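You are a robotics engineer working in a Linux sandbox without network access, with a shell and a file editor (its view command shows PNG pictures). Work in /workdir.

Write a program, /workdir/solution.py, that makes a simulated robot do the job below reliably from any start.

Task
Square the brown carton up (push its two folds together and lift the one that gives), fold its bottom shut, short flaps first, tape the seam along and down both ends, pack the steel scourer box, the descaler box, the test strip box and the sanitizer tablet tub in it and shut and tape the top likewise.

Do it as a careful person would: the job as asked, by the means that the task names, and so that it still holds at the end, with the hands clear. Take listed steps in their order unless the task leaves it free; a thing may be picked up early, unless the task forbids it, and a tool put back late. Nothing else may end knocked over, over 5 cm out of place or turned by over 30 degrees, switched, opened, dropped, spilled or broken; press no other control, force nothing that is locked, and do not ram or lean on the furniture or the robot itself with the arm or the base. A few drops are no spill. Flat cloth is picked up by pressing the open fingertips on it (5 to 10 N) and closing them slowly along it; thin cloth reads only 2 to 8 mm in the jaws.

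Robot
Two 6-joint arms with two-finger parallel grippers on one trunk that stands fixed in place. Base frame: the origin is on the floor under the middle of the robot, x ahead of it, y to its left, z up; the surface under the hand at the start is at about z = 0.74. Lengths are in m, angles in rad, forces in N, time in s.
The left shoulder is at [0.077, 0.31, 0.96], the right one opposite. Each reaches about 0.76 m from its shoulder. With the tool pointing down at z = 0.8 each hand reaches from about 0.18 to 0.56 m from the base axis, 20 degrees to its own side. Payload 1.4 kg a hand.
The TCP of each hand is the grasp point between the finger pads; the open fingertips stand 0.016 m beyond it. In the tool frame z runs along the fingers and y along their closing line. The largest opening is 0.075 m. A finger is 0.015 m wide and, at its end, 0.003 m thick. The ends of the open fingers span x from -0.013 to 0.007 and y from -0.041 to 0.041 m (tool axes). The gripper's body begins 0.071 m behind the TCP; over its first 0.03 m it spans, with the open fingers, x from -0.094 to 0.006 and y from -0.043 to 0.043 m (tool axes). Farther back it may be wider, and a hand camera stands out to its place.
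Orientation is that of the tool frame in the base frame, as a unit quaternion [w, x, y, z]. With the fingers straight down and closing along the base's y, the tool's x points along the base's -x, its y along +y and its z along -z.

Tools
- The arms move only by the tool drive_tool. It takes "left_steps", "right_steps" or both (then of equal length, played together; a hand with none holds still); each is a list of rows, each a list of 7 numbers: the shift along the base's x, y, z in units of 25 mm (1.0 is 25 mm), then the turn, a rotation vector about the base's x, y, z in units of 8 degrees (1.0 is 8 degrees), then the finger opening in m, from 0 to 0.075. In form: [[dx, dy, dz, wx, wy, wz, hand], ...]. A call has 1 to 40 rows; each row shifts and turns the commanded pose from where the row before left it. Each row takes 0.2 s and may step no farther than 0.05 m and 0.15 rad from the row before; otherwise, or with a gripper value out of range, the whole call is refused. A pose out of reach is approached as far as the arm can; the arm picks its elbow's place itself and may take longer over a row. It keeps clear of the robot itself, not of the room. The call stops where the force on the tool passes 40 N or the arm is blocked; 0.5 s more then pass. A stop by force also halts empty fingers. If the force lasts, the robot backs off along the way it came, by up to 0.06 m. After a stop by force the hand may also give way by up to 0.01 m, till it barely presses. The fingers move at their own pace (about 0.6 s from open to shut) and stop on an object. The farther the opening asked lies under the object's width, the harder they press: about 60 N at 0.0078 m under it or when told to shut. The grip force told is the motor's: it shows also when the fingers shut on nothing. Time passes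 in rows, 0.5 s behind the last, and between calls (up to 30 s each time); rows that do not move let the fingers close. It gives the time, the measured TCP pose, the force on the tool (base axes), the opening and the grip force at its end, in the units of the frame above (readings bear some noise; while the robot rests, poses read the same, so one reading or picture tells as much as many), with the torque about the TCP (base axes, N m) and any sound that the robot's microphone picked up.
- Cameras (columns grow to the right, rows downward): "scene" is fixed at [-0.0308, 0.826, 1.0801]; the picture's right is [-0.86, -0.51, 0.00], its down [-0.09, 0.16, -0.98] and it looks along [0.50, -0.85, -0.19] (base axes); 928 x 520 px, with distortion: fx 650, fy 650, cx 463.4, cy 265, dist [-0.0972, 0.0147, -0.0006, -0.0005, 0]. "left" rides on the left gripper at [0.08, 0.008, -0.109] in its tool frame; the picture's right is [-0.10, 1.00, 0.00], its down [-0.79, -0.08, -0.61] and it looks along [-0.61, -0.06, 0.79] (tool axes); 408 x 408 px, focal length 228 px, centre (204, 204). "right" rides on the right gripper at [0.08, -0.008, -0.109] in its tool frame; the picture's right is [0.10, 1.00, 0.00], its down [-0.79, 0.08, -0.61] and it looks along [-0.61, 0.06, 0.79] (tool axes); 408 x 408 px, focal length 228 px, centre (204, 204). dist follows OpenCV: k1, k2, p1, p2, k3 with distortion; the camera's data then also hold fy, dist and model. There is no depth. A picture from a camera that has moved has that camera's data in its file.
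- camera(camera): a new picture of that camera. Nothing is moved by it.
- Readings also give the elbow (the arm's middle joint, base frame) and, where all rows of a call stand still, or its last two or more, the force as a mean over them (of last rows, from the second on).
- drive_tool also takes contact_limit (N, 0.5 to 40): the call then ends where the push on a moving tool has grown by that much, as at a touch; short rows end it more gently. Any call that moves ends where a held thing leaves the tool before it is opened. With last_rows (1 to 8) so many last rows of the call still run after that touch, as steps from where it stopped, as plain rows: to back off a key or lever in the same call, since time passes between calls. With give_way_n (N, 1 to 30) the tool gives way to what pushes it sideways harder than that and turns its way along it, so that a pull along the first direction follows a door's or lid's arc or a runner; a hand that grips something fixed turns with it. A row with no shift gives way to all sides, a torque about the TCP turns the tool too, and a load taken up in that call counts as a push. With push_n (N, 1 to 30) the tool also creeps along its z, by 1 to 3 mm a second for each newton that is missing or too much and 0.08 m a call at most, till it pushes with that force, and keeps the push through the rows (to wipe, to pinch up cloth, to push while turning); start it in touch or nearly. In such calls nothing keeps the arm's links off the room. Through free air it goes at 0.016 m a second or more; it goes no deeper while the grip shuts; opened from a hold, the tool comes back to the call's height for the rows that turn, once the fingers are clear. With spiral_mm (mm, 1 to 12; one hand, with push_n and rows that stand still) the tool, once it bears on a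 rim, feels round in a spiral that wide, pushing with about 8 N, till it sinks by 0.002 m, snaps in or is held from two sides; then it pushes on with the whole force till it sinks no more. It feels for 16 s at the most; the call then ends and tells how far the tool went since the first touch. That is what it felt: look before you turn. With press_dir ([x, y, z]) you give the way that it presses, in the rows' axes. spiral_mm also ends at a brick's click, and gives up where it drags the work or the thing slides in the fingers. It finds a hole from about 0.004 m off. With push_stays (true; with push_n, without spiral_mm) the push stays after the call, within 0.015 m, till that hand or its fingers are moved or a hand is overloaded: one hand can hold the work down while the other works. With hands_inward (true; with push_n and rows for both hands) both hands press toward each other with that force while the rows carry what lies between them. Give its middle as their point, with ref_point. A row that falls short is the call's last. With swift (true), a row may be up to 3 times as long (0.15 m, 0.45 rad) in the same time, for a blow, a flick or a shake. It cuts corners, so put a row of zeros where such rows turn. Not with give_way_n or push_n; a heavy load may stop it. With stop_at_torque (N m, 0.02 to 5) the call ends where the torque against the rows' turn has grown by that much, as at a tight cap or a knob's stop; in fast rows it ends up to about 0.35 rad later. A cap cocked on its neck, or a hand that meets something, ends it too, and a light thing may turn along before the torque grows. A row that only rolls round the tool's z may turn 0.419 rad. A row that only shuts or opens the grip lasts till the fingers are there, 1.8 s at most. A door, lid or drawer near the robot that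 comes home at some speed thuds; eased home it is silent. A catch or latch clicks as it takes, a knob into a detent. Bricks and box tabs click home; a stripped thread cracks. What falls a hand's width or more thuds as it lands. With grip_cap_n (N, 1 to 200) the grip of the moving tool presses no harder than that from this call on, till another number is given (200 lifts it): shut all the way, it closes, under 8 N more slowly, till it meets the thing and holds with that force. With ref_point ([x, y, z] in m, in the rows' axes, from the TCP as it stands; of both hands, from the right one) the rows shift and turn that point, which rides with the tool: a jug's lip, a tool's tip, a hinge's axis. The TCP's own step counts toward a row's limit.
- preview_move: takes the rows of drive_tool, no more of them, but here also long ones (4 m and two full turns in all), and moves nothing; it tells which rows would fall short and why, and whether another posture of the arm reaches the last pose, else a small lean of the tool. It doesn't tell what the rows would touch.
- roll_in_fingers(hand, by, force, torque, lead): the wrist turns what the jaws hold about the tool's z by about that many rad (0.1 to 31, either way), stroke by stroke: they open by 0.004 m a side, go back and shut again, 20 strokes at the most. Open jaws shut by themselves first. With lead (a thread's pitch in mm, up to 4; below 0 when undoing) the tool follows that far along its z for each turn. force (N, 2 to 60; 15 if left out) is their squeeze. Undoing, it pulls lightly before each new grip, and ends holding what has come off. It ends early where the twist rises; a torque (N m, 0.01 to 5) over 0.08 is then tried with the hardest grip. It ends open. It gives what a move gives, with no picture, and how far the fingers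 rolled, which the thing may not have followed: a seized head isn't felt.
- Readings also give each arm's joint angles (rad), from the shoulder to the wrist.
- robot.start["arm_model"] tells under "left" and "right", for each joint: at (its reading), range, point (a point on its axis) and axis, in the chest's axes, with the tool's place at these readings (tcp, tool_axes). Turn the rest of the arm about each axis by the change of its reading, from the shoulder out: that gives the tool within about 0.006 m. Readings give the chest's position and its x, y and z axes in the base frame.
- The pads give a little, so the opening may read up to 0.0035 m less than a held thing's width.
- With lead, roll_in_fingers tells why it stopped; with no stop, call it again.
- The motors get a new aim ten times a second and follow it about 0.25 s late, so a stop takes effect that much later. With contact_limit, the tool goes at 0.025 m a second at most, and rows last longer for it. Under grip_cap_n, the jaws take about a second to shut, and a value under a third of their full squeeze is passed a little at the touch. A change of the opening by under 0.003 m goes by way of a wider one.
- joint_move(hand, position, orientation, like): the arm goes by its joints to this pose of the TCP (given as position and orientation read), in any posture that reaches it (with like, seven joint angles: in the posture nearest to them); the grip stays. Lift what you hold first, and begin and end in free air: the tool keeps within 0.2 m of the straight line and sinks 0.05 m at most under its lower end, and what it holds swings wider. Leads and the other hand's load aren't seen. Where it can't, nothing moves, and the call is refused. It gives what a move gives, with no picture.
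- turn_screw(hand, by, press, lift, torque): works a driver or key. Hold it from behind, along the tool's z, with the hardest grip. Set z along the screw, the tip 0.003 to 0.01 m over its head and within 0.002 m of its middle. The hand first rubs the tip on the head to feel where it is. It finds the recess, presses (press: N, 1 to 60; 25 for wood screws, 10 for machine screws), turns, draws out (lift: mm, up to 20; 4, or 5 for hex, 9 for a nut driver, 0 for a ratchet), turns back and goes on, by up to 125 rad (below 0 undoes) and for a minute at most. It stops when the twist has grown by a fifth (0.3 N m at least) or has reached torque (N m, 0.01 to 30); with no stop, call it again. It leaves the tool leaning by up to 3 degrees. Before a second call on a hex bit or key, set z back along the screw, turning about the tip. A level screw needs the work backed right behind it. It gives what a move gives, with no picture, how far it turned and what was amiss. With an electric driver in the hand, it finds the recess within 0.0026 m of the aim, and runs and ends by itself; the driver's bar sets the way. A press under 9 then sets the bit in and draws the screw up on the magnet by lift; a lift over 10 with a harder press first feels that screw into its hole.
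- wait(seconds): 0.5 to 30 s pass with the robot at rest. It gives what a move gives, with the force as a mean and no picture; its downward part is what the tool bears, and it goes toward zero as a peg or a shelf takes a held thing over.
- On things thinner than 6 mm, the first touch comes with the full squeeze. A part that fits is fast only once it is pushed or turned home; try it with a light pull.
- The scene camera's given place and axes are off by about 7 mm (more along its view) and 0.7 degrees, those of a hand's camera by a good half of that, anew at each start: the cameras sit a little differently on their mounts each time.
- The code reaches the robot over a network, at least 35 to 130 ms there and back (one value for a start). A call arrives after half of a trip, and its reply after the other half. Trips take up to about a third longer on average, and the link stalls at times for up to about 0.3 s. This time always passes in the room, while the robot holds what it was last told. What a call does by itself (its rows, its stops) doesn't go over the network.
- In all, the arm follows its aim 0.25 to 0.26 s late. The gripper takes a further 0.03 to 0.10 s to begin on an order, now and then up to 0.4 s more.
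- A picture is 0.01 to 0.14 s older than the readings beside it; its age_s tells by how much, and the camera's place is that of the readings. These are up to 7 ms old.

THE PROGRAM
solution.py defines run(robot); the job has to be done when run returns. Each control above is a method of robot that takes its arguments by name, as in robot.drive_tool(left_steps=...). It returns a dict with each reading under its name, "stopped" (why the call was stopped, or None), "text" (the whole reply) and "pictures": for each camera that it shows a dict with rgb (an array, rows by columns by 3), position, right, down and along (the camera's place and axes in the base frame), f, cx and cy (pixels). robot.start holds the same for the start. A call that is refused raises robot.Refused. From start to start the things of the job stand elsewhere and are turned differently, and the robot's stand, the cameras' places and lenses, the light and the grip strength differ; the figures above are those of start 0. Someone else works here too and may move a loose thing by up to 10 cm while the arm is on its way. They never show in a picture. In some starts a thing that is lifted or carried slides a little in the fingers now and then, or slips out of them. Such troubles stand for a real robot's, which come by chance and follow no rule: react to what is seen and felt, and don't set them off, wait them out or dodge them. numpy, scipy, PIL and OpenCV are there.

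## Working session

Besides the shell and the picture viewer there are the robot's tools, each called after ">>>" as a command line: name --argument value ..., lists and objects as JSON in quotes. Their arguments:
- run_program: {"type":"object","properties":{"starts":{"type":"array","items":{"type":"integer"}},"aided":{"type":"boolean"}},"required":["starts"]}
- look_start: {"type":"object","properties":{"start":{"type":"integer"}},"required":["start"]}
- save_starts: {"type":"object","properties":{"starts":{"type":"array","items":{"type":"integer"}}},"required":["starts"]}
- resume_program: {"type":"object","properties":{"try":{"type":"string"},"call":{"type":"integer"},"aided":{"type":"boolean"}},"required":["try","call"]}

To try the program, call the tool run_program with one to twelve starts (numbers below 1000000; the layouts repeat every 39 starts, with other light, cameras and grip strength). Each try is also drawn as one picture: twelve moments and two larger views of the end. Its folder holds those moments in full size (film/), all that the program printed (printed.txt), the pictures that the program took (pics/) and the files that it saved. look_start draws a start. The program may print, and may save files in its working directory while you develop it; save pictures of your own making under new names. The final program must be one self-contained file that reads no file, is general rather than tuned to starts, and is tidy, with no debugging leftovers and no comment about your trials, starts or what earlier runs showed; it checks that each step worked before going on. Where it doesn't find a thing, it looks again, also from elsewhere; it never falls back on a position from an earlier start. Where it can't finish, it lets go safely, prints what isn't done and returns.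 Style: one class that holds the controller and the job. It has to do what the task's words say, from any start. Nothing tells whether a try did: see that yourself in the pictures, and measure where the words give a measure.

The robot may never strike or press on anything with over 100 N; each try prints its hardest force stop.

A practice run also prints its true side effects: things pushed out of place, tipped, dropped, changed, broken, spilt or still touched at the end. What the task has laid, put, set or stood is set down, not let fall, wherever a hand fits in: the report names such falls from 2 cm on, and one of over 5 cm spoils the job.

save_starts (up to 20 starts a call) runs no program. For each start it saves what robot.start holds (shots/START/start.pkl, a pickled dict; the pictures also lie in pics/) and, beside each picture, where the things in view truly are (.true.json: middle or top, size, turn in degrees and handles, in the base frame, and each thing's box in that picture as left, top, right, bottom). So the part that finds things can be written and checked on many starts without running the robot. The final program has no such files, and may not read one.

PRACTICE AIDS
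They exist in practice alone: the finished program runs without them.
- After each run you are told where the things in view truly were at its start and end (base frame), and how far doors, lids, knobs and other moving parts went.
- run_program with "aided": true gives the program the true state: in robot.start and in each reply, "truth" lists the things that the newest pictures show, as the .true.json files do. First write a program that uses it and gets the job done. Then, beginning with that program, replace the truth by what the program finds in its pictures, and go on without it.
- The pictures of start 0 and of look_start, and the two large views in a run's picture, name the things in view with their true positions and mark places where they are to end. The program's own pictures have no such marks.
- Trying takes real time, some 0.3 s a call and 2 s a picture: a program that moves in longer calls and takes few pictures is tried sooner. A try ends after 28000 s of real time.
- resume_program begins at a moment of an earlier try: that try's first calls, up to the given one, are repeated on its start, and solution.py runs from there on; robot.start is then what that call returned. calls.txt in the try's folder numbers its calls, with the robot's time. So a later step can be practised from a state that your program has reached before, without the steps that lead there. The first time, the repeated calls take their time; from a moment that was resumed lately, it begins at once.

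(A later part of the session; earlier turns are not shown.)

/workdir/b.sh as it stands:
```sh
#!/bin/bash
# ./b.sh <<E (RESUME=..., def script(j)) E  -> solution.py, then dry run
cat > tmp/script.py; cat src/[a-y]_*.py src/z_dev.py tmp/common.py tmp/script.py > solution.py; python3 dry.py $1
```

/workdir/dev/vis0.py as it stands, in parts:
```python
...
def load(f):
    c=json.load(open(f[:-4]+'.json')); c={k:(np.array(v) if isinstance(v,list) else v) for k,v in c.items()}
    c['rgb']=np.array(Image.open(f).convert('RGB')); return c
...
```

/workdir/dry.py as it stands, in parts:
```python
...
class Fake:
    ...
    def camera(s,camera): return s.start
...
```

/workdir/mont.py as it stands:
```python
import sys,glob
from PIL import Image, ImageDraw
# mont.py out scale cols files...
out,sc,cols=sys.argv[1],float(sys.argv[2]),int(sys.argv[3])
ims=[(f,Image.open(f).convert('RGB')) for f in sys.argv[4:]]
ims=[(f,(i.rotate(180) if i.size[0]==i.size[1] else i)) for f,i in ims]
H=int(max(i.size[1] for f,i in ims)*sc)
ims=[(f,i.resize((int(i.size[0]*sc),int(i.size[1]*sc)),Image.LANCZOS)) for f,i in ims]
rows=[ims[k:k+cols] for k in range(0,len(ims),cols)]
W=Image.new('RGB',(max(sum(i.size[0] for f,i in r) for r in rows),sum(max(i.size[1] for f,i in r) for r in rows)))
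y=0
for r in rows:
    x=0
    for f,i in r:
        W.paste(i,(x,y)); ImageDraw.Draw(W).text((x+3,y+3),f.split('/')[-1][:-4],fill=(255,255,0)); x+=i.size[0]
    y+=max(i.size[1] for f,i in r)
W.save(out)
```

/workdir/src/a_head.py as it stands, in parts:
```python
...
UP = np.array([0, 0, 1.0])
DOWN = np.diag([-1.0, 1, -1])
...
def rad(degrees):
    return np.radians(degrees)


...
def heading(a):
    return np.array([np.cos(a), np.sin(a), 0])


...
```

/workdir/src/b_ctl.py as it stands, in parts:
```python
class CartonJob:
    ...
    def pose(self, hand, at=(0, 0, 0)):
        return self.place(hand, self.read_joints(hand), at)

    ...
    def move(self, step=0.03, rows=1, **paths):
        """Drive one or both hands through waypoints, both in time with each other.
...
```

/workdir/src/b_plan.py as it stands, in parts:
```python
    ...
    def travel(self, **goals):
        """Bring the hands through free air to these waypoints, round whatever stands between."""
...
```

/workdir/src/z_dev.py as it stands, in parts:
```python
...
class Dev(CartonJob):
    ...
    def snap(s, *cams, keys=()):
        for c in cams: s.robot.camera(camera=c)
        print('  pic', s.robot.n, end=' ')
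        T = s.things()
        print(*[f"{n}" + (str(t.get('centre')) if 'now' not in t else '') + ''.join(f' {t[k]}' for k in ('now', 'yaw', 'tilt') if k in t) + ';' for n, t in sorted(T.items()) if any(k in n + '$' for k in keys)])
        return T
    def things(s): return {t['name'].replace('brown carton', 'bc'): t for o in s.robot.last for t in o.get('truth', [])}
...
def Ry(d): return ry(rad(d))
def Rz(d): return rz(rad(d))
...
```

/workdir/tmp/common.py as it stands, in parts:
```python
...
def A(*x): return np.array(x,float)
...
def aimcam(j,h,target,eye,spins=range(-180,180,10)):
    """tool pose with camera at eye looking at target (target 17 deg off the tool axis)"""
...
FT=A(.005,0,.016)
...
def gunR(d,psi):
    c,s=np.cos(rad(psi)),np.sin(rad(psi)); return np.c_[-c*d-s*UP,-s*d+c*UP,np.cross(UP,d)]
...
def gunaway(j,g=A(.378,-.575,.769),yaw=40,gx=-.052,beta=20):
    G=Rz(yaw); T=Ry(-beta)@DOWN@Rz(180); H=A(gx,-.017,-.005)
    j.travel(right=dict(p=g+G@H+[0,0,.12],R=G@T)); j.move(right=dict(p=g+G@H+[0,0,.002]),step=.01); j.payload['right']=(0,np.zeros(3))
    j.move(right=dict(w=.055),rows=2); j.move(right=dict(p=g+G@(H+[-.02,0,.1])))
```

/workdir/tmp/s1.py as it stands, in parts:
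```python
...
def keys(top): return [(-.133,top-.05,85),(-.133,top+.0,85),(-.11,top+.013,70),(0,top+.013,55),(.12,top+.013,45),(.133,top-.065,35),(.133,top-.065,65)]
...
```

View /workdir/tmp/a.png

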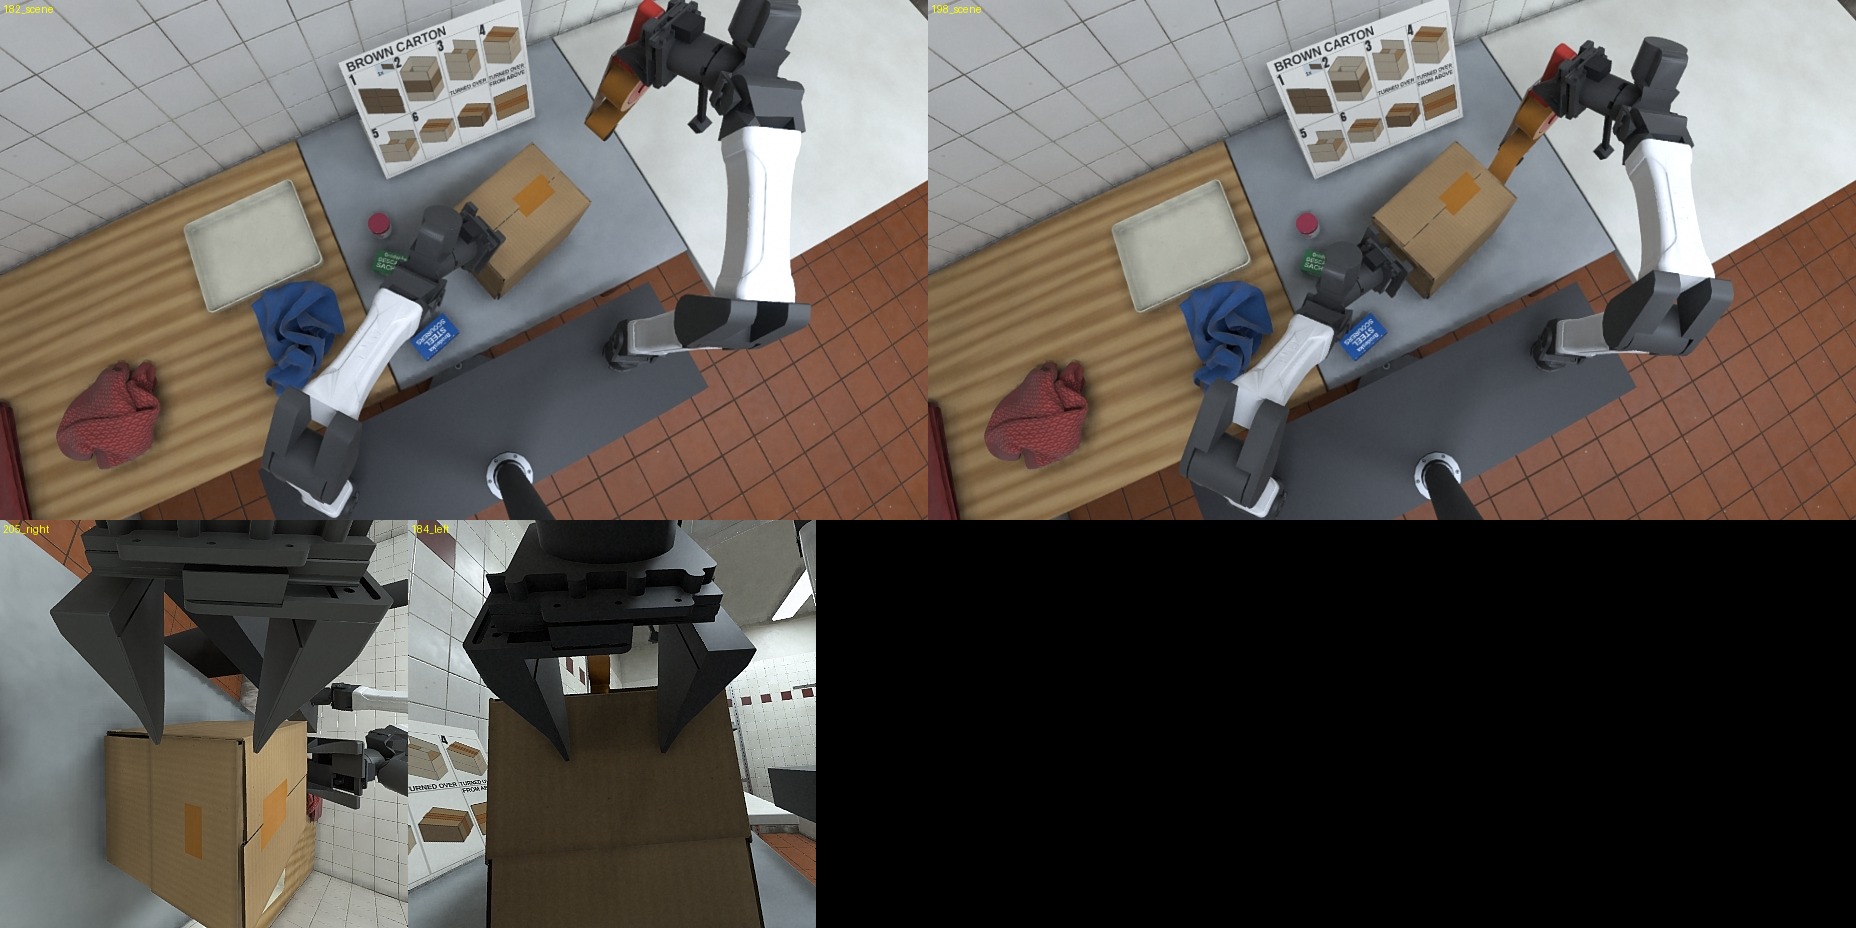

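View /workdir/runs/042_start8/film.png

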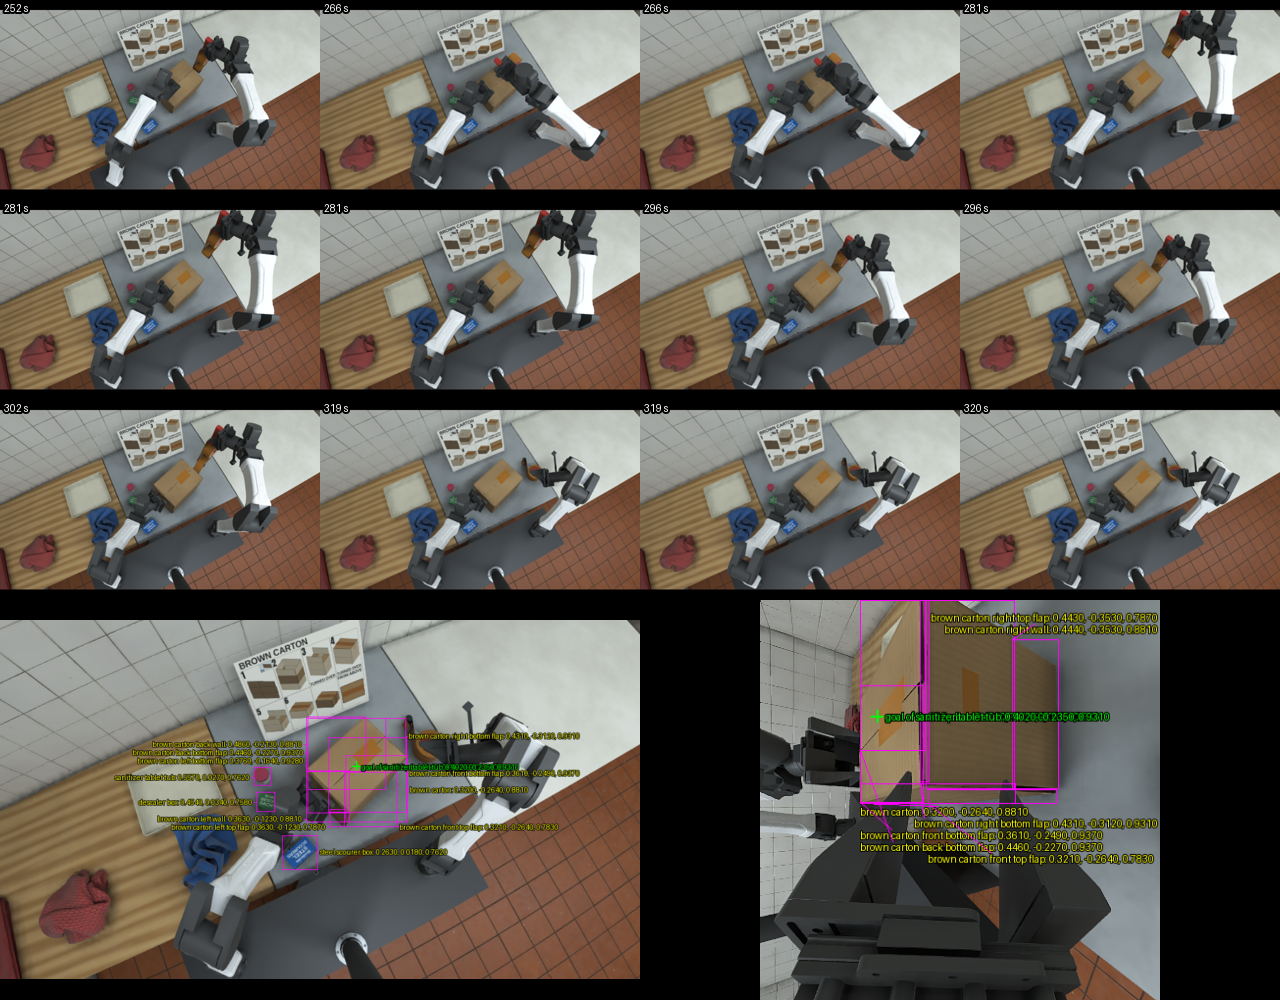

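```bash
cd /workdir && cat dry.py; ./b.sh <<'E'
RESUME=('042_start8','back')
def script(j):
    c,yaw=A(.399,-.235,.939),rad(-73); u=heading(yaw); d=-u; v=heading(yaw+np.pi/2); at=j.P[0]['at']; T=Ry(-20)@DOWN@Rz(180)
    def go(s,z,psi,fd,fz,step=.005):
        w=dict(p=c+s*d+z*UP,R=gunR(d,psi)@T,at=at,F=fd*d+fz*UP); j.move(right=w,step=step); p=j.pose('right',at)[0]
        print(j.robot.n,(s,round(z,3),psi,fd,fz),np.round((p-w['p'])@np.c_[d,v,UP]*1e3),np.round(A(*j.reply['right_wrist_force'])@np.c_[d,v,UP],1),end=' ')
    go(-.16,-.08,86,0,0,.02); go(-.1365,-.08,86,0,0); print()
    j.move(left=dict(F=6*u,at=FT),right=dict(F=6.5*d,at=at))
    for k in range(1,8):
        go(-.1365,-.08+.012*k,86,6.5,0); j.snap('scene',keys=['bc right wall','bc left wall'])
    go(-.133,.009,84,4.5,-4.5); go(-.115,.013,80,1,-7); j.snap('scene',keys=['bc right wall','bc left wall'])
    j.move(left=dict(F=1*u,at=FT)); go(-.06,.013,80,1,-7); print(); go(-.06,.013,80,0,0); go(-.06,.05,80,0,0); go(-.15,.08,80,0,0)
    gunaway(j); j.travel(right=dict(q=aimcam(j,'right',c+.12*u-.04*UP,c+.3*u+.08*UP-.1*v))); j.snap('right')
E
```

```text
import os; os.environ["OPENBLAS_NUM_THREADS"]="1"
# kinematic dry run of solution.py: hands go exactly where they are aimed
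import pickle,sys,os,io,contextlib,numpy as np
G={}; exec(compile(open('/workdir/solution.py').read(),'solution.py','exec'),G); os.chdir('/workdir/tmp')
class Any(dict):
    def __missing__(s,k): return {'now':90.,'centre':[.39,-.25,.8],'yaw':-90,'tilt':0}
class Fake:
    Refused=RuntimeError; n=0; rows=0; low={'left':(9,0),'right':(9,0)}
    def __init__(s): s.start=pickle.load(open('/workdir/shots/%s/start.pkl'%(sys.argv[1] if len(sys.argv)>1 else 8),'rb'))
    def state(s):
        o=dict(s.start,stopped=None,text='t:')
        for h,sd in G['SIDE'].items():
            a=J.aim[h]; g=-sd; o[h+'_joint angles']=[g*a[0],a[1],0,a[2],a[3],np.pi/2-g*a[4],g*a[5]]; o[h+'_width']=J.opening[h]
            m=min((a-G['LOW']).min(),(G['HIGH']-a).min(),a[2]-.35)
            if m<s.low[h][0]: s.low[h]=(round(m,2),J.robot.n,np.degrees(a).round())
        return o
    def drive_tool(s,**k): s.n+=1; s.rows+=max(len(v) for n,v in k.items() if 'steps' in n); return s.state()
    def wait(s,**k): return s.state()
    def camera(s,camera): return s.start
r=Fake(); n=0; d=None
if G['RESUME']: n,d=pickle.load(open('/workdir/runs/%s/ck_%s.pkl'%G['RESUME'],'rb'))
J=G['Dev'](G['Spy'](r,n)); J.things=lambda: Any(); J.dry=True; J.ck=lambda n: 0
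if d: J.__dict__.update(d)
try:
    J.st=lambda *a,**k: 0; J.snap=lambda *a,**k: Any(); G["script"](J)
    print('dry ok',r.n,'calls',round(r.rows*.2+r.n*.6),'s',r.low)
except Exception as e:
    import traceback; print('DRY FAIL',repr(e),[(f.lineno,f.name) for f in traceback.extract_tb(e.__traceback__)][1:4]); L=open('/workdir/solution.py').read().split('\n'); print(L[[f for f in traceback.extract_tb(e.__traceback__) if f.name=='script'][0].lineno-1][:160])
145 (-0.16, -0.08, 86, 0, 0) [0. 0. 0.] [-1.1  0.7 -0.4] 146 (-0.1365, -0.08, 86, 0, 0) [-0. -0.  0.] [-1.1  0.7 -0.4] 
148 (-0.1365, -0.068, 86, 6.5, 0) [-0.  0. -0.] [-1.1  0.7 -0.4] 149 (-0.1365, -0.056, 86, 6.5, 0) [-0. -0.  0.] [-1.1  0.7 -0.4] 150 (-0.1365, -0.044, 86, 6.5, 0) [ 0. -0.  0.] [-1.1  0.7 -0.4] 151 (-0.1365, -0.032, 86, 6.5, 0) [ 0.  0. -0.] [-1.1  0.7 -0.4] 152 (-0.1365, -0.02, 86, 6.5, 0) [-0. -0. -0.] [-1.1  0.7 -0.4] 153 (-0.1365, -0.008, 86, 6.5, 0) [-0. -0. -0.] [-1.1  0.7 -0.4] 154 (-0.1365, 0.004, 86, 6.5, 0) [0. 0. 0.] [-1.1  0.7 -0.4] 155 (-0.133, 0.009, 84, 4.5, -4.5) [-0.  0. -0.] [-1.1  0.7 -0.4] 156 (-0.115, 0.013, 80, 1, -7) [ 0. -0.  0.] [-1.1  0.7 -0.4] 158 (-0.06, 0.013, 80, 1, -7) [0. 0. 0.] [-1.1  0.7 -0.4] 
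159 (-0.06, 0.013, 80, 0, 0) [0. 0. 0.] [-1.1  0.7 -0.4] 160 (-0.06, 0.05, 80, 0, 0) [-0.  0.  0.] [-1.1  0.7 -0.4] 161 (-0.15, 0.08, 80, 0, 0) [ 0. -0.  0.] [-1.1  0.7 -0.4]   plan [0. 0. 0. 0. 0. 0. 0. 0. 0. 0. 0. 0.] 0.0
  plan [-0.   -0.    0.   -0.07 -0.   -0.04  0.    0.   -0.    0.13  0.    0.08] 0.8
dry ok 22 calls 43 s {'left': (np.float64(0.97), 144, array([-48.,  22., 119., -24., -22.,  12.])), 'right': (np.float64(0.04), 165, array([-54.,  28., 105.,  86.,  51., 115.]))}
```

>>> resume_program --try "042_start8" --call 144 --aided true

```text
start 8: the program ran to its end; ended at 331 s after 31 calls; force stops 0; side effects: none; picture: runs/043_start8/film.png
truly, at the start (base frame, m): brown carton middle [0.39, -0.165, 0.742], turned -90.0 degrees; steel scourer box middle [0.263, 0.018, 0.762], turned 106.0 degrees; brown carton inside top [0.34, -0.165, 0.828], turned -90.0 degrees; descaler box middle [0.454, 0.034, 0.758], turned -130.0 degrees; test strip box middle [0.321, 0.119, 0.753], turned -21.0 degrees; sanitizer tablet tub middle [0.557, 0.027, 0.762], turned -147.0 degrees; brown carton front bottom flap middle [0.291, -0.165, 0.742], turned to 0.0 degrees (shut 90.0, open 0.0); brown carton left bottom flap middle [0.295, -0.13, 0.749], turned to 0.0 degrees (shut 90.0, open 0.0); brown carton back bottom flap middle [0.291, -0.335, 0.752], turned to 0.0 degrees (shut 90.0, open 0.0); brown carton left wall middle [0.39, -0.13, 0.749], turned to 2.0 degrees (shut 90.0, open 0.0); brown carton back wall middle [0.39, -0.335, 0.752], turned to 178.0 degrees (shut 90.0, open 0.0); brown carton front top flap middle [0.489, -0.165, 0.742], turned to 0.0 degrees (shut 90.0, open 0.0); brown carton left top flap middle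 [0.485, -0.13, 0.749], turned to 0.0 degrees (shut 90.0, open 0.0); brown carton back top flap middle [0.489, -0.335, 0.752], turned to 0.0 degrees (shut 90.0, open 0.0); blue tea towel middle [0.382, 0.302, 0.764], its own corners [[0.32, 0.398, 0.742], [0.338, 0.267, 0.741], [0.362, 0.2, 0.742], [0.518, 0.381, 0.742]], 27% lying open; red tape gun middle [0.399, -0.54, 0.769], turned 0.0 degrees
truly, at the end (base frame, m): brown carton middle [0.326, -0.266, 0.881], turned -70.0 degrees; steel scourer box middle [0.263, 0.018, 0.762], turned 106.0 degrees; brown carton inside top [0.407, -0.236, 0.931], turned -70.0 degrees; descaler box middle [0.454, 0.034, 0.758], turned -130.0 degrees; sanitizer tablet tub middle [0.557, 0.027, 0.762], turned -147.0 degrees; brown carton left wall middle [0.367, -0.125, 0.881], turned to 87.7 degrees (shut 90.0, open 0.0); brown carton left bottom flap middle [0.38, -0.166, 0.928], turned to 97.1 degrees (shut 90.0, open 0.0); brown carton left top flap middle [0.367, -0.125, 0.787], turned to -0.0 degrees (shut 90.0, open 0.0); brown carton right wall middle [0.45, -0.354, 0.881], turned to 87.7 degrees (shut 90.0, open 0.0); brown carton right bottom flap middle [0.437, -0.313, 0.932], turned to 92.2 degrees (shut 90.0, open 0.0); brown carton front bottom flap middle [0.366, -0.251, 0.937], turned to 90.2 degrees (shut 90.0, open 0.0); brown carton back bottom flap middle [0.45, -0.228, 0.937], turned to 90.2 degrees (shut 90.0, open 0.0); brown carton back wall middle [0.491, -0.213, 0.881], turned to 92.3 degrees (shut 90.0, open 0.0); brown carton front top flap middle [0.326, -0.266, 0.783], turned to 0.5 degrees (shut 90.0, open 0.0); brown carton right top flap middle [0.45, -0.354, 0.787], turned to 0.0 degrees (shut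 90.0, open 0.0); brown carton back top flap middle [0.49, -0.213, 0.783], turned to 1.3 degrees (shut 90.0, open 0.0)
truly, parts that move: brown carton front bottom flap turns from 90 (shut) to 0 (open) degrees: 0 at the start, 0 to 90.4 on the way, 90.2 at the end; brown carton left bottom flap turns from 90 (shut) to 0 (open) degrees: 0 at the start, 0 to 97.2 on the way, 97.1 at the end; brown carton back bottom flap turns from 90 (shut) to 0 (open) degrees: 0 at the start, 0 to 90.3 on the way, 90.2 at the end; brown carton left wall turns from 90 (shut) to 0 (open) degrees: 2 at the start, 2 to 87.7 on the way, 87.7 at the end; brown carton back wall turns from 90 (shut) to 0 (open) degrees: 178 at the start, 92.3 to 178 on the way, 92.3 at the end; brown carton front top flap turns from 90 (shut) to 0 (open) degrees: 0 at the start, 0 to 0.5 on the way, 0.5 at the end; brown carton left top flap turns from 90 (shut) to 0 (open) degrees: 0 at the start, 0 to 0 on the way, -0 at the end; brown carton back top flap turns from 90 (shut) to 0 (open) degrees: 0 at the start, 0 to 1.3 on the way, 1.3 at the end
145 (-0.16, -0.08, 86, 0, 0) [ 1. -2. -1.] [-2.   1.6 -2.3] 146 (-0.1365, -0.08, 86, 0, 0) [-4.  2.  3.] [-4.5  1.8 -1.9] 
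148 (-0.1365, -0.068, 86, 6.5, 0) [ 3.  0. -4.] [-6.1 -0.2 -8.3]   pic 149 bc left wall 87.7;
150 (-0.1365, -0.056, 86, 6.5, 0) [ 3.  0. -4.] [-6.9 -1.  -7.4]   pic 151 bc left wall 87.7;
  >> 152 None ['heard: rip']
152 (-0.1365, -0.044, 86, 6.5, 0) [ 3. -0. -5.] [-6.1  0.4 -8. ]   pic 153 bc left wall 87.7;
  >> 154 None ['heard: rip']
154 (-0.1365, -0.032, 86, 6.5, 0) [ 3.  0. -4.] [-5.  -1.3 -8.9]   pic 155 bc left wall 87.7;
156 (-0.1365, -0.02, 86, 6.5, 0) [ 4. -0. -4.] [-4.9 -1.4 -8.1]   pic 157 bc left wall 87.7;
158 (-0.1365, -0.008, 86, 6.5, 0) [ 5. -1. -0.] [-4.3 -2.1 -6.2]   pic 159 bc left wall 87.7;
160 (-0.1365, 0.004, 86, 6.5, 0) [ 7. -1.  1.] [-4.3 -2.7 -6.5]   pic 161 bc left wall 87.7;
162 (-0.133, 0.009, 84, 4.5, -4.5) [  0.  -9. -16.] [-8.4  1.7 -2. ] 163 (-0.115, 0.013, 80, 1, -7) [-22. -25. -30.] [-7.3  2.4 -2. ]   pic 164 bc left wall 87.7;
166 (-0.06, 0.013, 80, 1, -7) [-67. -31. -22.] [-10.4   3.   -1.4] 
167 (-0.06, 0.013, 80, 0, 0) [-66.  -7.   2.] [-5.6  0.5 -4.9]   >> 168 None ['heard: snap']
168 (-0.06, 0.05, 80, 0, 0) [-7.  5.  2.] [ 1.  -2.9 -8. ] 169 (-0.15, 0.08, 80, 0, 0) [-2.  5.  3.] [ 3.4 -2.2 -8.3]   plan [0. 0. 0. 0. 0. 0. 0. 0. 0. 0. 0. 0.] 0.0
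  plan [-0.   -0.    0.   -0.07 -0.   -0.04  0.    0.   -0.    0.13  0.    0.08] 0.8
  pic 175
```

```bash
cd /workdir && ls runs/043_start8/pics; cat crop.py; python3 crop.py 400 20 720 320 1.3 4 runs/043_start8/pics/*scene.png; cp tmp/a.png tmp/b.png; python3 mont.py tmp/a.png 1.5 1 runs/043_start8/pics/*right.png
```

```text
185_left.json
185_left.png
190_scene.json
190_scene.png
192_scene.json
192_scene.png
194_scene.json
194_scene.png
196_scene.json
196_scene.png
198_scene.json
198_scene.png
200_scene.json
200_scene.png
202_scene.json
202_scene.png
205_scene.json
205_scene.png
217_right.json
217_right.png
import sys
from PIL import Image, ImageDraw
# crop.py x0 y0 x1 y1 scale cols files  (coordinates as fractions)
x0,y0,x1,y1,sc=map(float,sys.argv[1:6]); cols=int(sys.argv[6]); ims=[]
for f in sys.argv[7:]:
    i=Image.open(f).convert('RGB'); W,H=i.size; i=i.crop((int(x0*W),int(y0*H),int(x1*W),int(y1*H)))
    i=i.resize((int(928*(x1-x0)*sc),int(520*(y1-y0)*sc)),Image.LANCZOS); ImageDraw.Draw(i).text((3,3),f.split('/')[-1][:-4],fill=(255,0,0)); ims.append(i)
w,h=ims[0].size; O=Image.new('RGB',(w*cols,h*((len(ims)+cols-1)//cols)))
for k,i in enumerate(ims): O.paste(i,(k%cols*w,k//cols*h))
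O.save('/workdir/tmp/a.png')Traceback (most recent call last):
  File "/workdir/crop.py", line 6, in <module>
    i=Image.open(f).convert('RGB'); W,H=i.size; i=i.crop((int(x0*W),int(y0*H),int(x1*W),int(y1*H)))
                                                  ~~~~~~^^^^^^^^^^^^^^^^^^^^^^^^^^^^^^^^^^^^^^^^^^^
    return self._new(self._crop(self.im, box))
                     ~~~~~~~~~~^^^^^^^^^^^^^^
    _decompression_bomb_check(absolute_values)
    ~~~~~~~~~~~~~~~~~~~~~~~~~^^^^^^^^^^^^^^^^^
    raise DecompressionBombError(msg)
PIL.Image.DecompressionBombError: Image size (46325760000 pixels) exceeds limit of 178956970 pixels, could be decompression bomb DOS attack.
```

View /workdir/tmp/b.png

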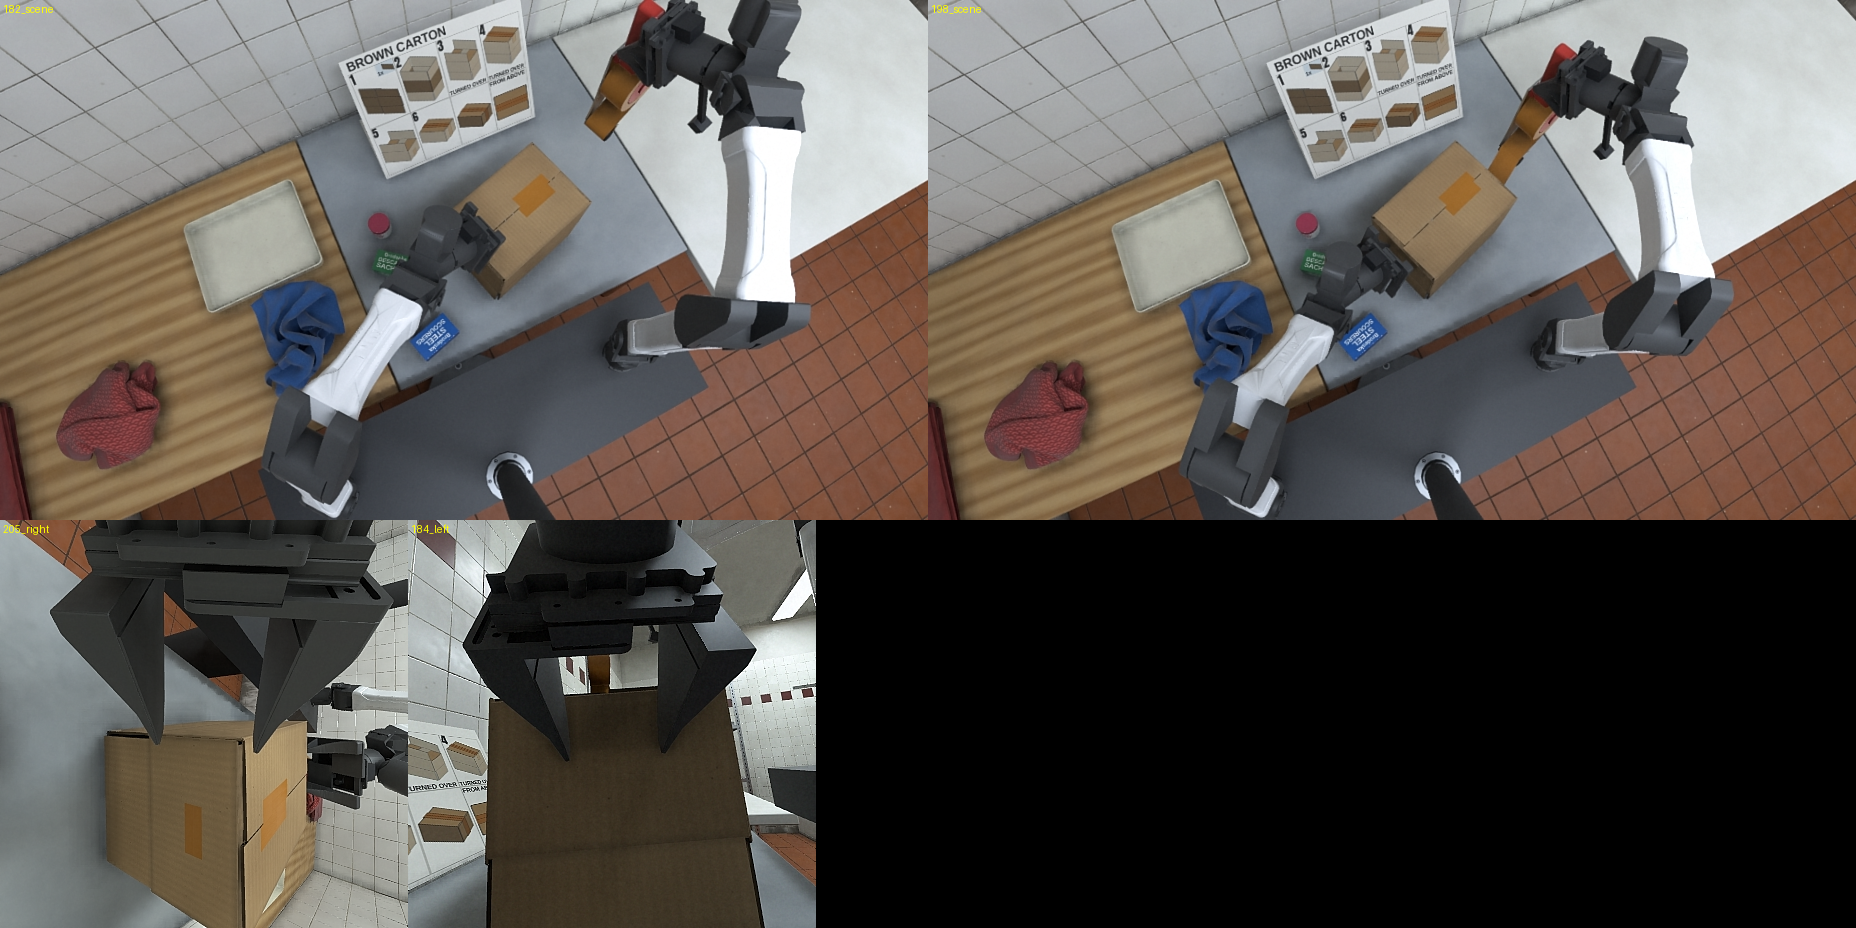

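View /workdir/tmp/a.png

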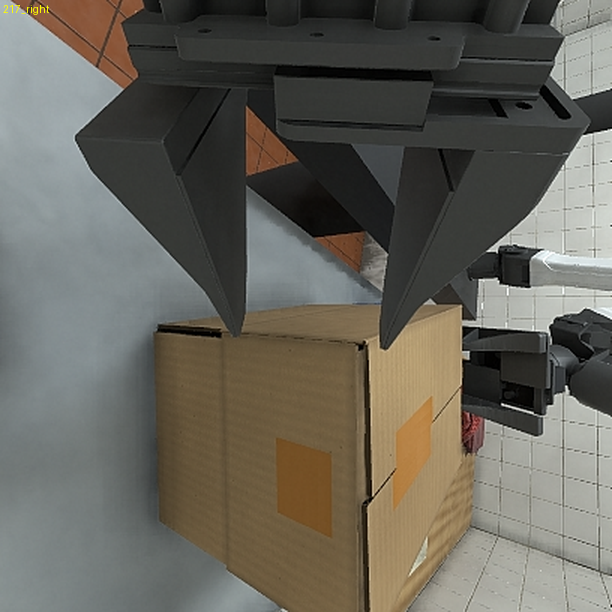

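```bash
cd /workdir && python3 crop.py .48 .05 .78 .62 1.5 4 runs/043_start8/pics/*scene.png; cat runs/043_start8/pics/198_scene.json | head -c 600; python3 - <<'E'
import pickle
n,d=pickle.load(open('/workdir/runs/042_start8/ck_back.pkl','rb'))
for t in d['reply'].get('truth',[]): print(t)
print(d['reply'].keys())
E
head -c 1500 shots/8/pics/*scene.true.json
```

```text
{"position": [0.1378, 0.0111, 1.7404], "right": [-0.435, -0.9004, 0.0], "down": [-0.8651, 0.4179, -0.2776], "along": [0.2499, -0.1207, -0.9607], "f": 438.0, "cx": 463.4, "cy": 265.0, "fy": 438.0, "dist": [-0.0972, 0.0147, -0.0006, -0.0005, 0], "model": "radial", "age_s": 0.03}{'name': 'brown carton', 'centre': [0.315, -0.26, 0.881], 'size': [0.24, 0.111, 0.004], 'yaw': -73.0, 'tilt': 90, 'foot_top_z': [0.826, 0.937]}
{'name': 'steel scourer box', 'centre': [0.263, 0.018, 0.762], 'size': [0.095, 0.055, 0.045], 'yaw': 106.0, 'tilt': 0, 'foot_top_z': [0.74, 0.785]}
{'name': 'brown carton inside', 'top': [0.398, -0.235, 0.931], 'size': [0.228, 0.158], 'yaw': -73.0}
{'name': 'descaler box', 'centre': [0.454, 0.034, 0.758], 'size': [0.09, 0.05, 0.036], 'yaw': -130.0, 'tilt': 0, 'foot_top_z': [0.74, 0.776]}
{'name': 'sanitizer tablet tub', 'centre': [0.557, 0.027, 0.762], 'size': [0.05, 0.05, 0.045], 'yaw': -147.0, 'tilt': 0, 'foot_top_z': [0.74, 0.785]}
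{'name': 'brown carton left wall', 'centre': [0.364, -0.122, 0.881], 'moves': 'turns', 'axis': [0.0, 0.0, 1.0], 'pivot': [0.447, -0.102, 0.881], 'now': 87.7, 'shut_open': [90.0, 0.0]}
{'name': 'brown carton left bottom flap', 'centre': [0.375, -0.163, 0.928], 'handles': [[0.41, -0.19, 0.923]], 'moves': 'turns', 'axis': [0.97, 0.25, 0.0], 'pivot': [0.364, -0.122, 0.933], 'now': 97.2, 'shut_open': [90.0, 0.0]}
{'name': 'red tape gun', 'centre': [0.465, -0.449, 1.167], 'size': [0.307, 0.125, 0.058], 'yaw': -71.0, 'tilt': 90, 'foot_top_z': [1.005, 1.329], 'handles': [[0.455, -0.417, 1.256]]}
{'name': 'brown carton left top flap', 'centre': [0.364, -0.122, 0.787], 'handles': [[0.364, -0.122, 0.752]], 'moves': 'turns', 'axis': [-0.97, -0.25, 0.0], 'pivot': [0.364, -0.122, 0.83], 'now': -0.0, 'shut_open': [90.0, 0.0]}
{'name': 'brown carton front bottom flap', 'centre': [0.357, -0.248, 0.937], 'handles': [[0.379, -0.2, 0.937]], 'moves': 'turns', 'axis': [-0.29, 0.96, 0.0], 'pivot': [0.315, -0.26, 0.937], 'now': 90.4, 'shut_open': [90.0, 0.0]}
{'name': 'brown carton back bottom flap', 'centre': [0.442, -0.229, 0.937], 'handles': [[0.42, -0.276, 0.937]], 'moves': 'turns', 'axis': [0.29, -0.96, 0.0], 'pivot': [0.483, -0.216, 0.937], 'now': 90.3, 'shut_open': [90.0, 0.0]}
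{'name': 'brown carton back wall', 'centre': [0.483, -0.216, 0.881], 'moves': 'turns', 'axis': [0.0, 0.0, 1.0], 'pivot': [0.516, -0.332, 0.881], 'now': 92.3, 'shut_open': [90.0, 0.0]}
{'name': 'brown carton front top flap', 'centre': [0.316, -0.26, 0.783], 'handles': [[0.316, -0.26, 0.748]], 'moves': 'turns', 'axis': [0.29, -0.96, 0.0], 'pivot': [0.315, -0.26, 0.826], 'now': 0.5, 'shut_open': [90.0, 0.0]}
{'name': 'brown carton right bottom flap', 'centre': [0.424, -0.313, 0.931], 'handles': [[0.388, -0.287, 0.93]], 'moves': 'turns', 'axis': [-0.97, -0.25, 0.0], 'pivot': [0.435, -0.355, 0.933], 'now': 92.7, 'shut_open': [90.0, 0.0]}
{'name': 'brown carton right wall', 'centre': [0.435, -0.355, 0.881], 'moves': 'turns', 'axis': [0.0, 0.0, 1.0], 'pivot': [0.352, -0.375, 0.881], 'now': 87.7, 'shut_open': [90.0, 0.0]}
{'name': 'blue tea towel', 'centre': [0.382, 0.302, 0.764], 'corners': [[0.362, 0.2, 0.742], [0.499, 0.216, 0.745], [0.518, 0.381, 0.742], [0.284, 0.382, 0.741]], 'top_z': 0.84, 'own_corners': [[0.32, 0.398, 0.742], [0.338, 0.267, 0.741], [0.362, 0.2, 0.742], [0.518, 0.381, 0.742]], 'lies_open': 0.27}
dict_keys(['stopped', 'text', 't', 'left_position', 'left_orientation', 'left_wrist_force', 'left_ft_torque', 'left_width', 'left_gripper_force', 'left_joint angles', 'left_elbow', 'right_position', 'right_orientation', 'right_wrist_force', 'right_ft_torque', 'right_width', 'right_gripper_force', 'right_joint angles', 'right_elbow', "left joints allow a turn about the tool's z of", 'chest position', 'chest axes', 'truth', 'pictures'])
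{"time_s": 0.0, "things": [{"name": "brown carton", "centre": [0.39, -0.165, 0.742], "size": [0.24, 0.111, 0.004], "yaw": -90.0, "tilt": 0, "foot_top_z": [0.74, 0.743]}, {"name": "steel scourer box", "centre": [0.263, 0.018, 0.762], "size": [0.095, 0.055, 0.045], "yaw": 106.0, "tilt": 0, "foot_top_z": [0.74, 0.785], "box": [409, 312, 460, 361]}, {"name": "brown carton inside", "top": [0.34, -0.165, 0.828], "size": [0.228, 0.158], "yaw": -90.0}, {"name": "descaler box", "centre": [0.454, 0.034, 0.758], "size": [0.09, 0.05, 0.036], "yaw": -130.0, "tilt": 0, "foot_top_z": [0.74, 0.776]}, {"name": "test strip box", "centre": [0.321, 0.119, 0.753], "size": [0.075, 0.04, 0.026], "yaw": -21.0, "tilt": 0, "foot_top_z": [0.74, 0.766], "box": [374, 333, 395, 352]}, {"name": "sanitizer tablet tub", "centre": [0.557, 0.027, 0.762], "size": [0.05, 0.05, 0.045], "yaw": -147.0, "tilt": 0, "foot_top_z": [0.74, 0.785], "box": [368, 213, 386, 237]}, {"name": "brown carton front bottom flap", "centre": [0.291, -0.165, 0.742], "handles": [[0.256, -0.126, 0.742]], "moves": "turns", "axis": [0.0, 1.0, 0.0], "pivot": [0.334, -0.165, 0.742], "now": 0.0, "shut_open": [90.0, 0.0], "box": [449, 267, 555, 331]}, {"name": "brown carton left bottom flap", "centre": [0.295, -0.13, 0.749], "handles": [[0.26, -0.157, 0.75]], "moves": "turns", "axis": [0.0, -1.0, 0.03], "pivot": [0.338, -0.13, 0.749], "now": 0.0, "shut_open": [90.0, 0.0], "box": [448, 266, 529, 329]}, {"name": "brown carton back bottom flap",
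```

View /workdir/tmp/a.png

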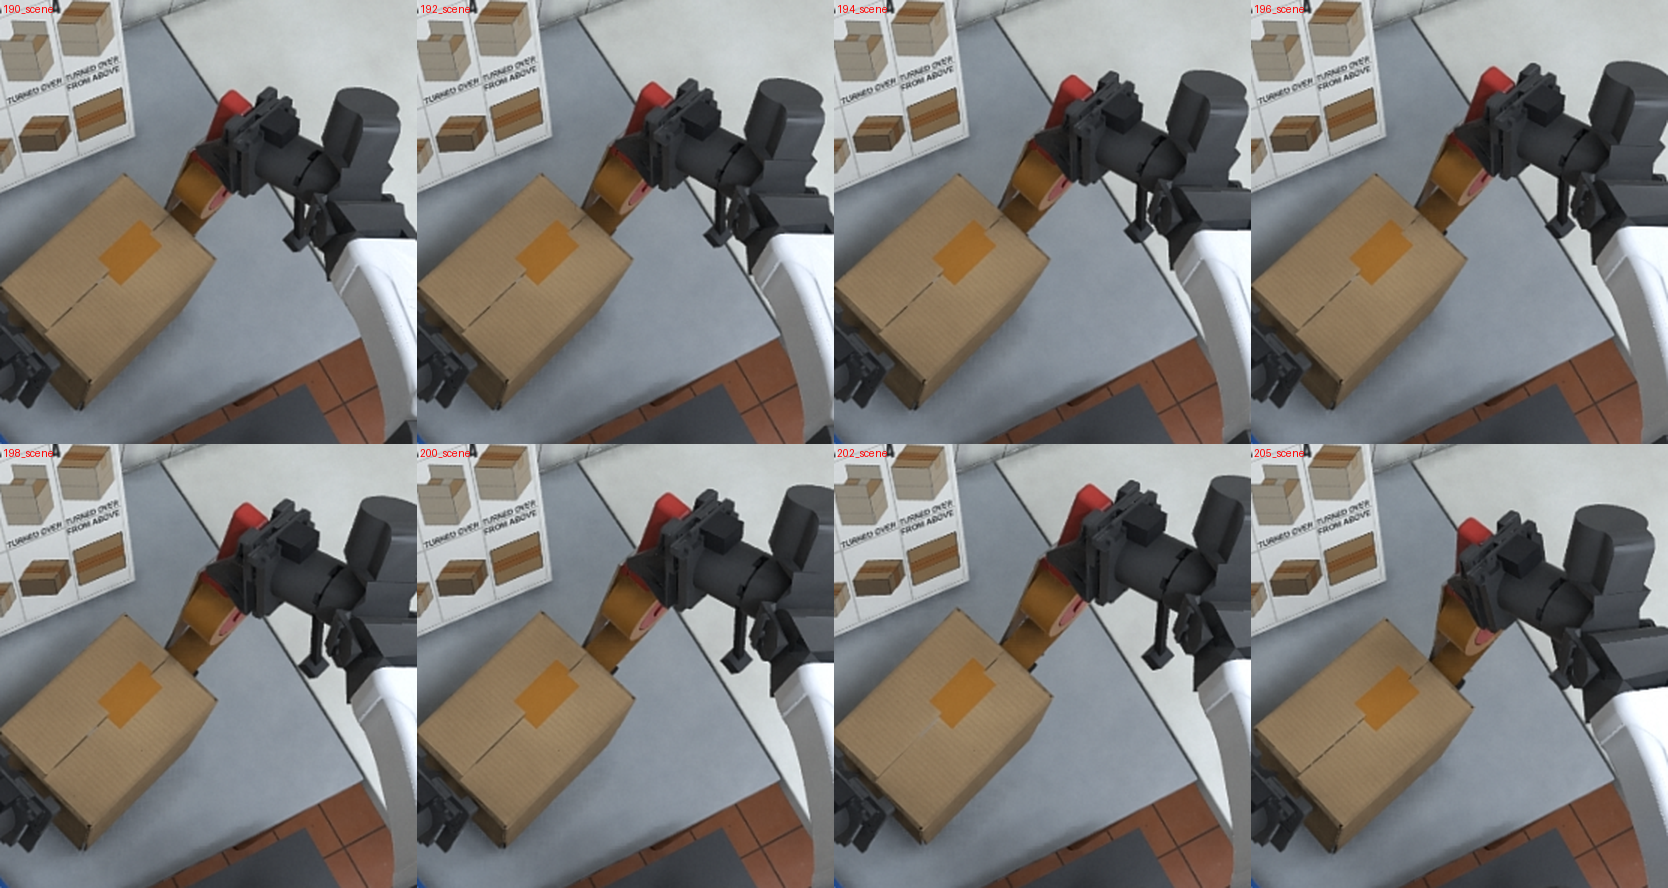

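```bash
cd /workdir && cat >> tmp/common.py <<'E'
def tr(j,cam='scene',flaps='bottom'):
    j.robot.camera(camera=cam); T=j.things(); g=T.get('red tape gun',{})
    print('   T',*[f"{k[3]}{T[k]['centre']}" for k in ('bc right wall','bc left wall') if k in T],T['bc']['yaw'],T['bc']['tilt'],'gun',g.get('centre'),g.get('handles'),g.get('yaw'),g.get('tilt'))
E
./b.sh <<'E' | tail -1
RESUME=('042_start8','back')
def script(j):
    c,yaw=A(.399,-.235,.939),rad(-73); u=heading(yaw); d=-u; v=heading(yaw+np.pi/2); at=j.P[0]['at']; T=Ry(-20)@DOWN@Rz(180)
    def go(s,z,psi,fd,fz,step=.005):
        w=dict(p=c+s*d+z*UP,R=gunR(d,psi)@T,at=at,F=fd*d+fz*UP); j.move(right=w,step=step); p=j.pose('right',at)[0]
        print(j.robot.n,(s,round(z,3),fd,fz),np.round((p-w['p'])@np.c_[d,v,UP]*1e3),end=' ')
    go(-.16,-.08,86,0,0,.02); go(-.1365,-.08,86,0,0); tr(j)
    j.move(left=dict(F=6*u,at=FT),right=dict(F=6.5*d,at=at))
    for z in (-.06,-.04,-.025,-.01,.005,.015,.025):
        go(-.1365,z,86,6.5,0); tr(j)
    go(-.16,.06,80,0,0); tr(j)
    j.move(left=dict(F=0*u,at=FT))
    gunaway(j); j.travel(right=dict(q=aimcam(j,'right',c+.12*u-.04*UP,c+.3*u+.08*UP-.1*v))); j.snap('right')
E
```

```text
dry ok 17 calls 33 s {'left': (np.float64(0.97), 144, array([-48.,  22., 119., -24., -22.,  12.])), 'right': (np.float64(0.04), 169, array([-54.,  28., 105.,  86.,  51., 115.]))}
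```

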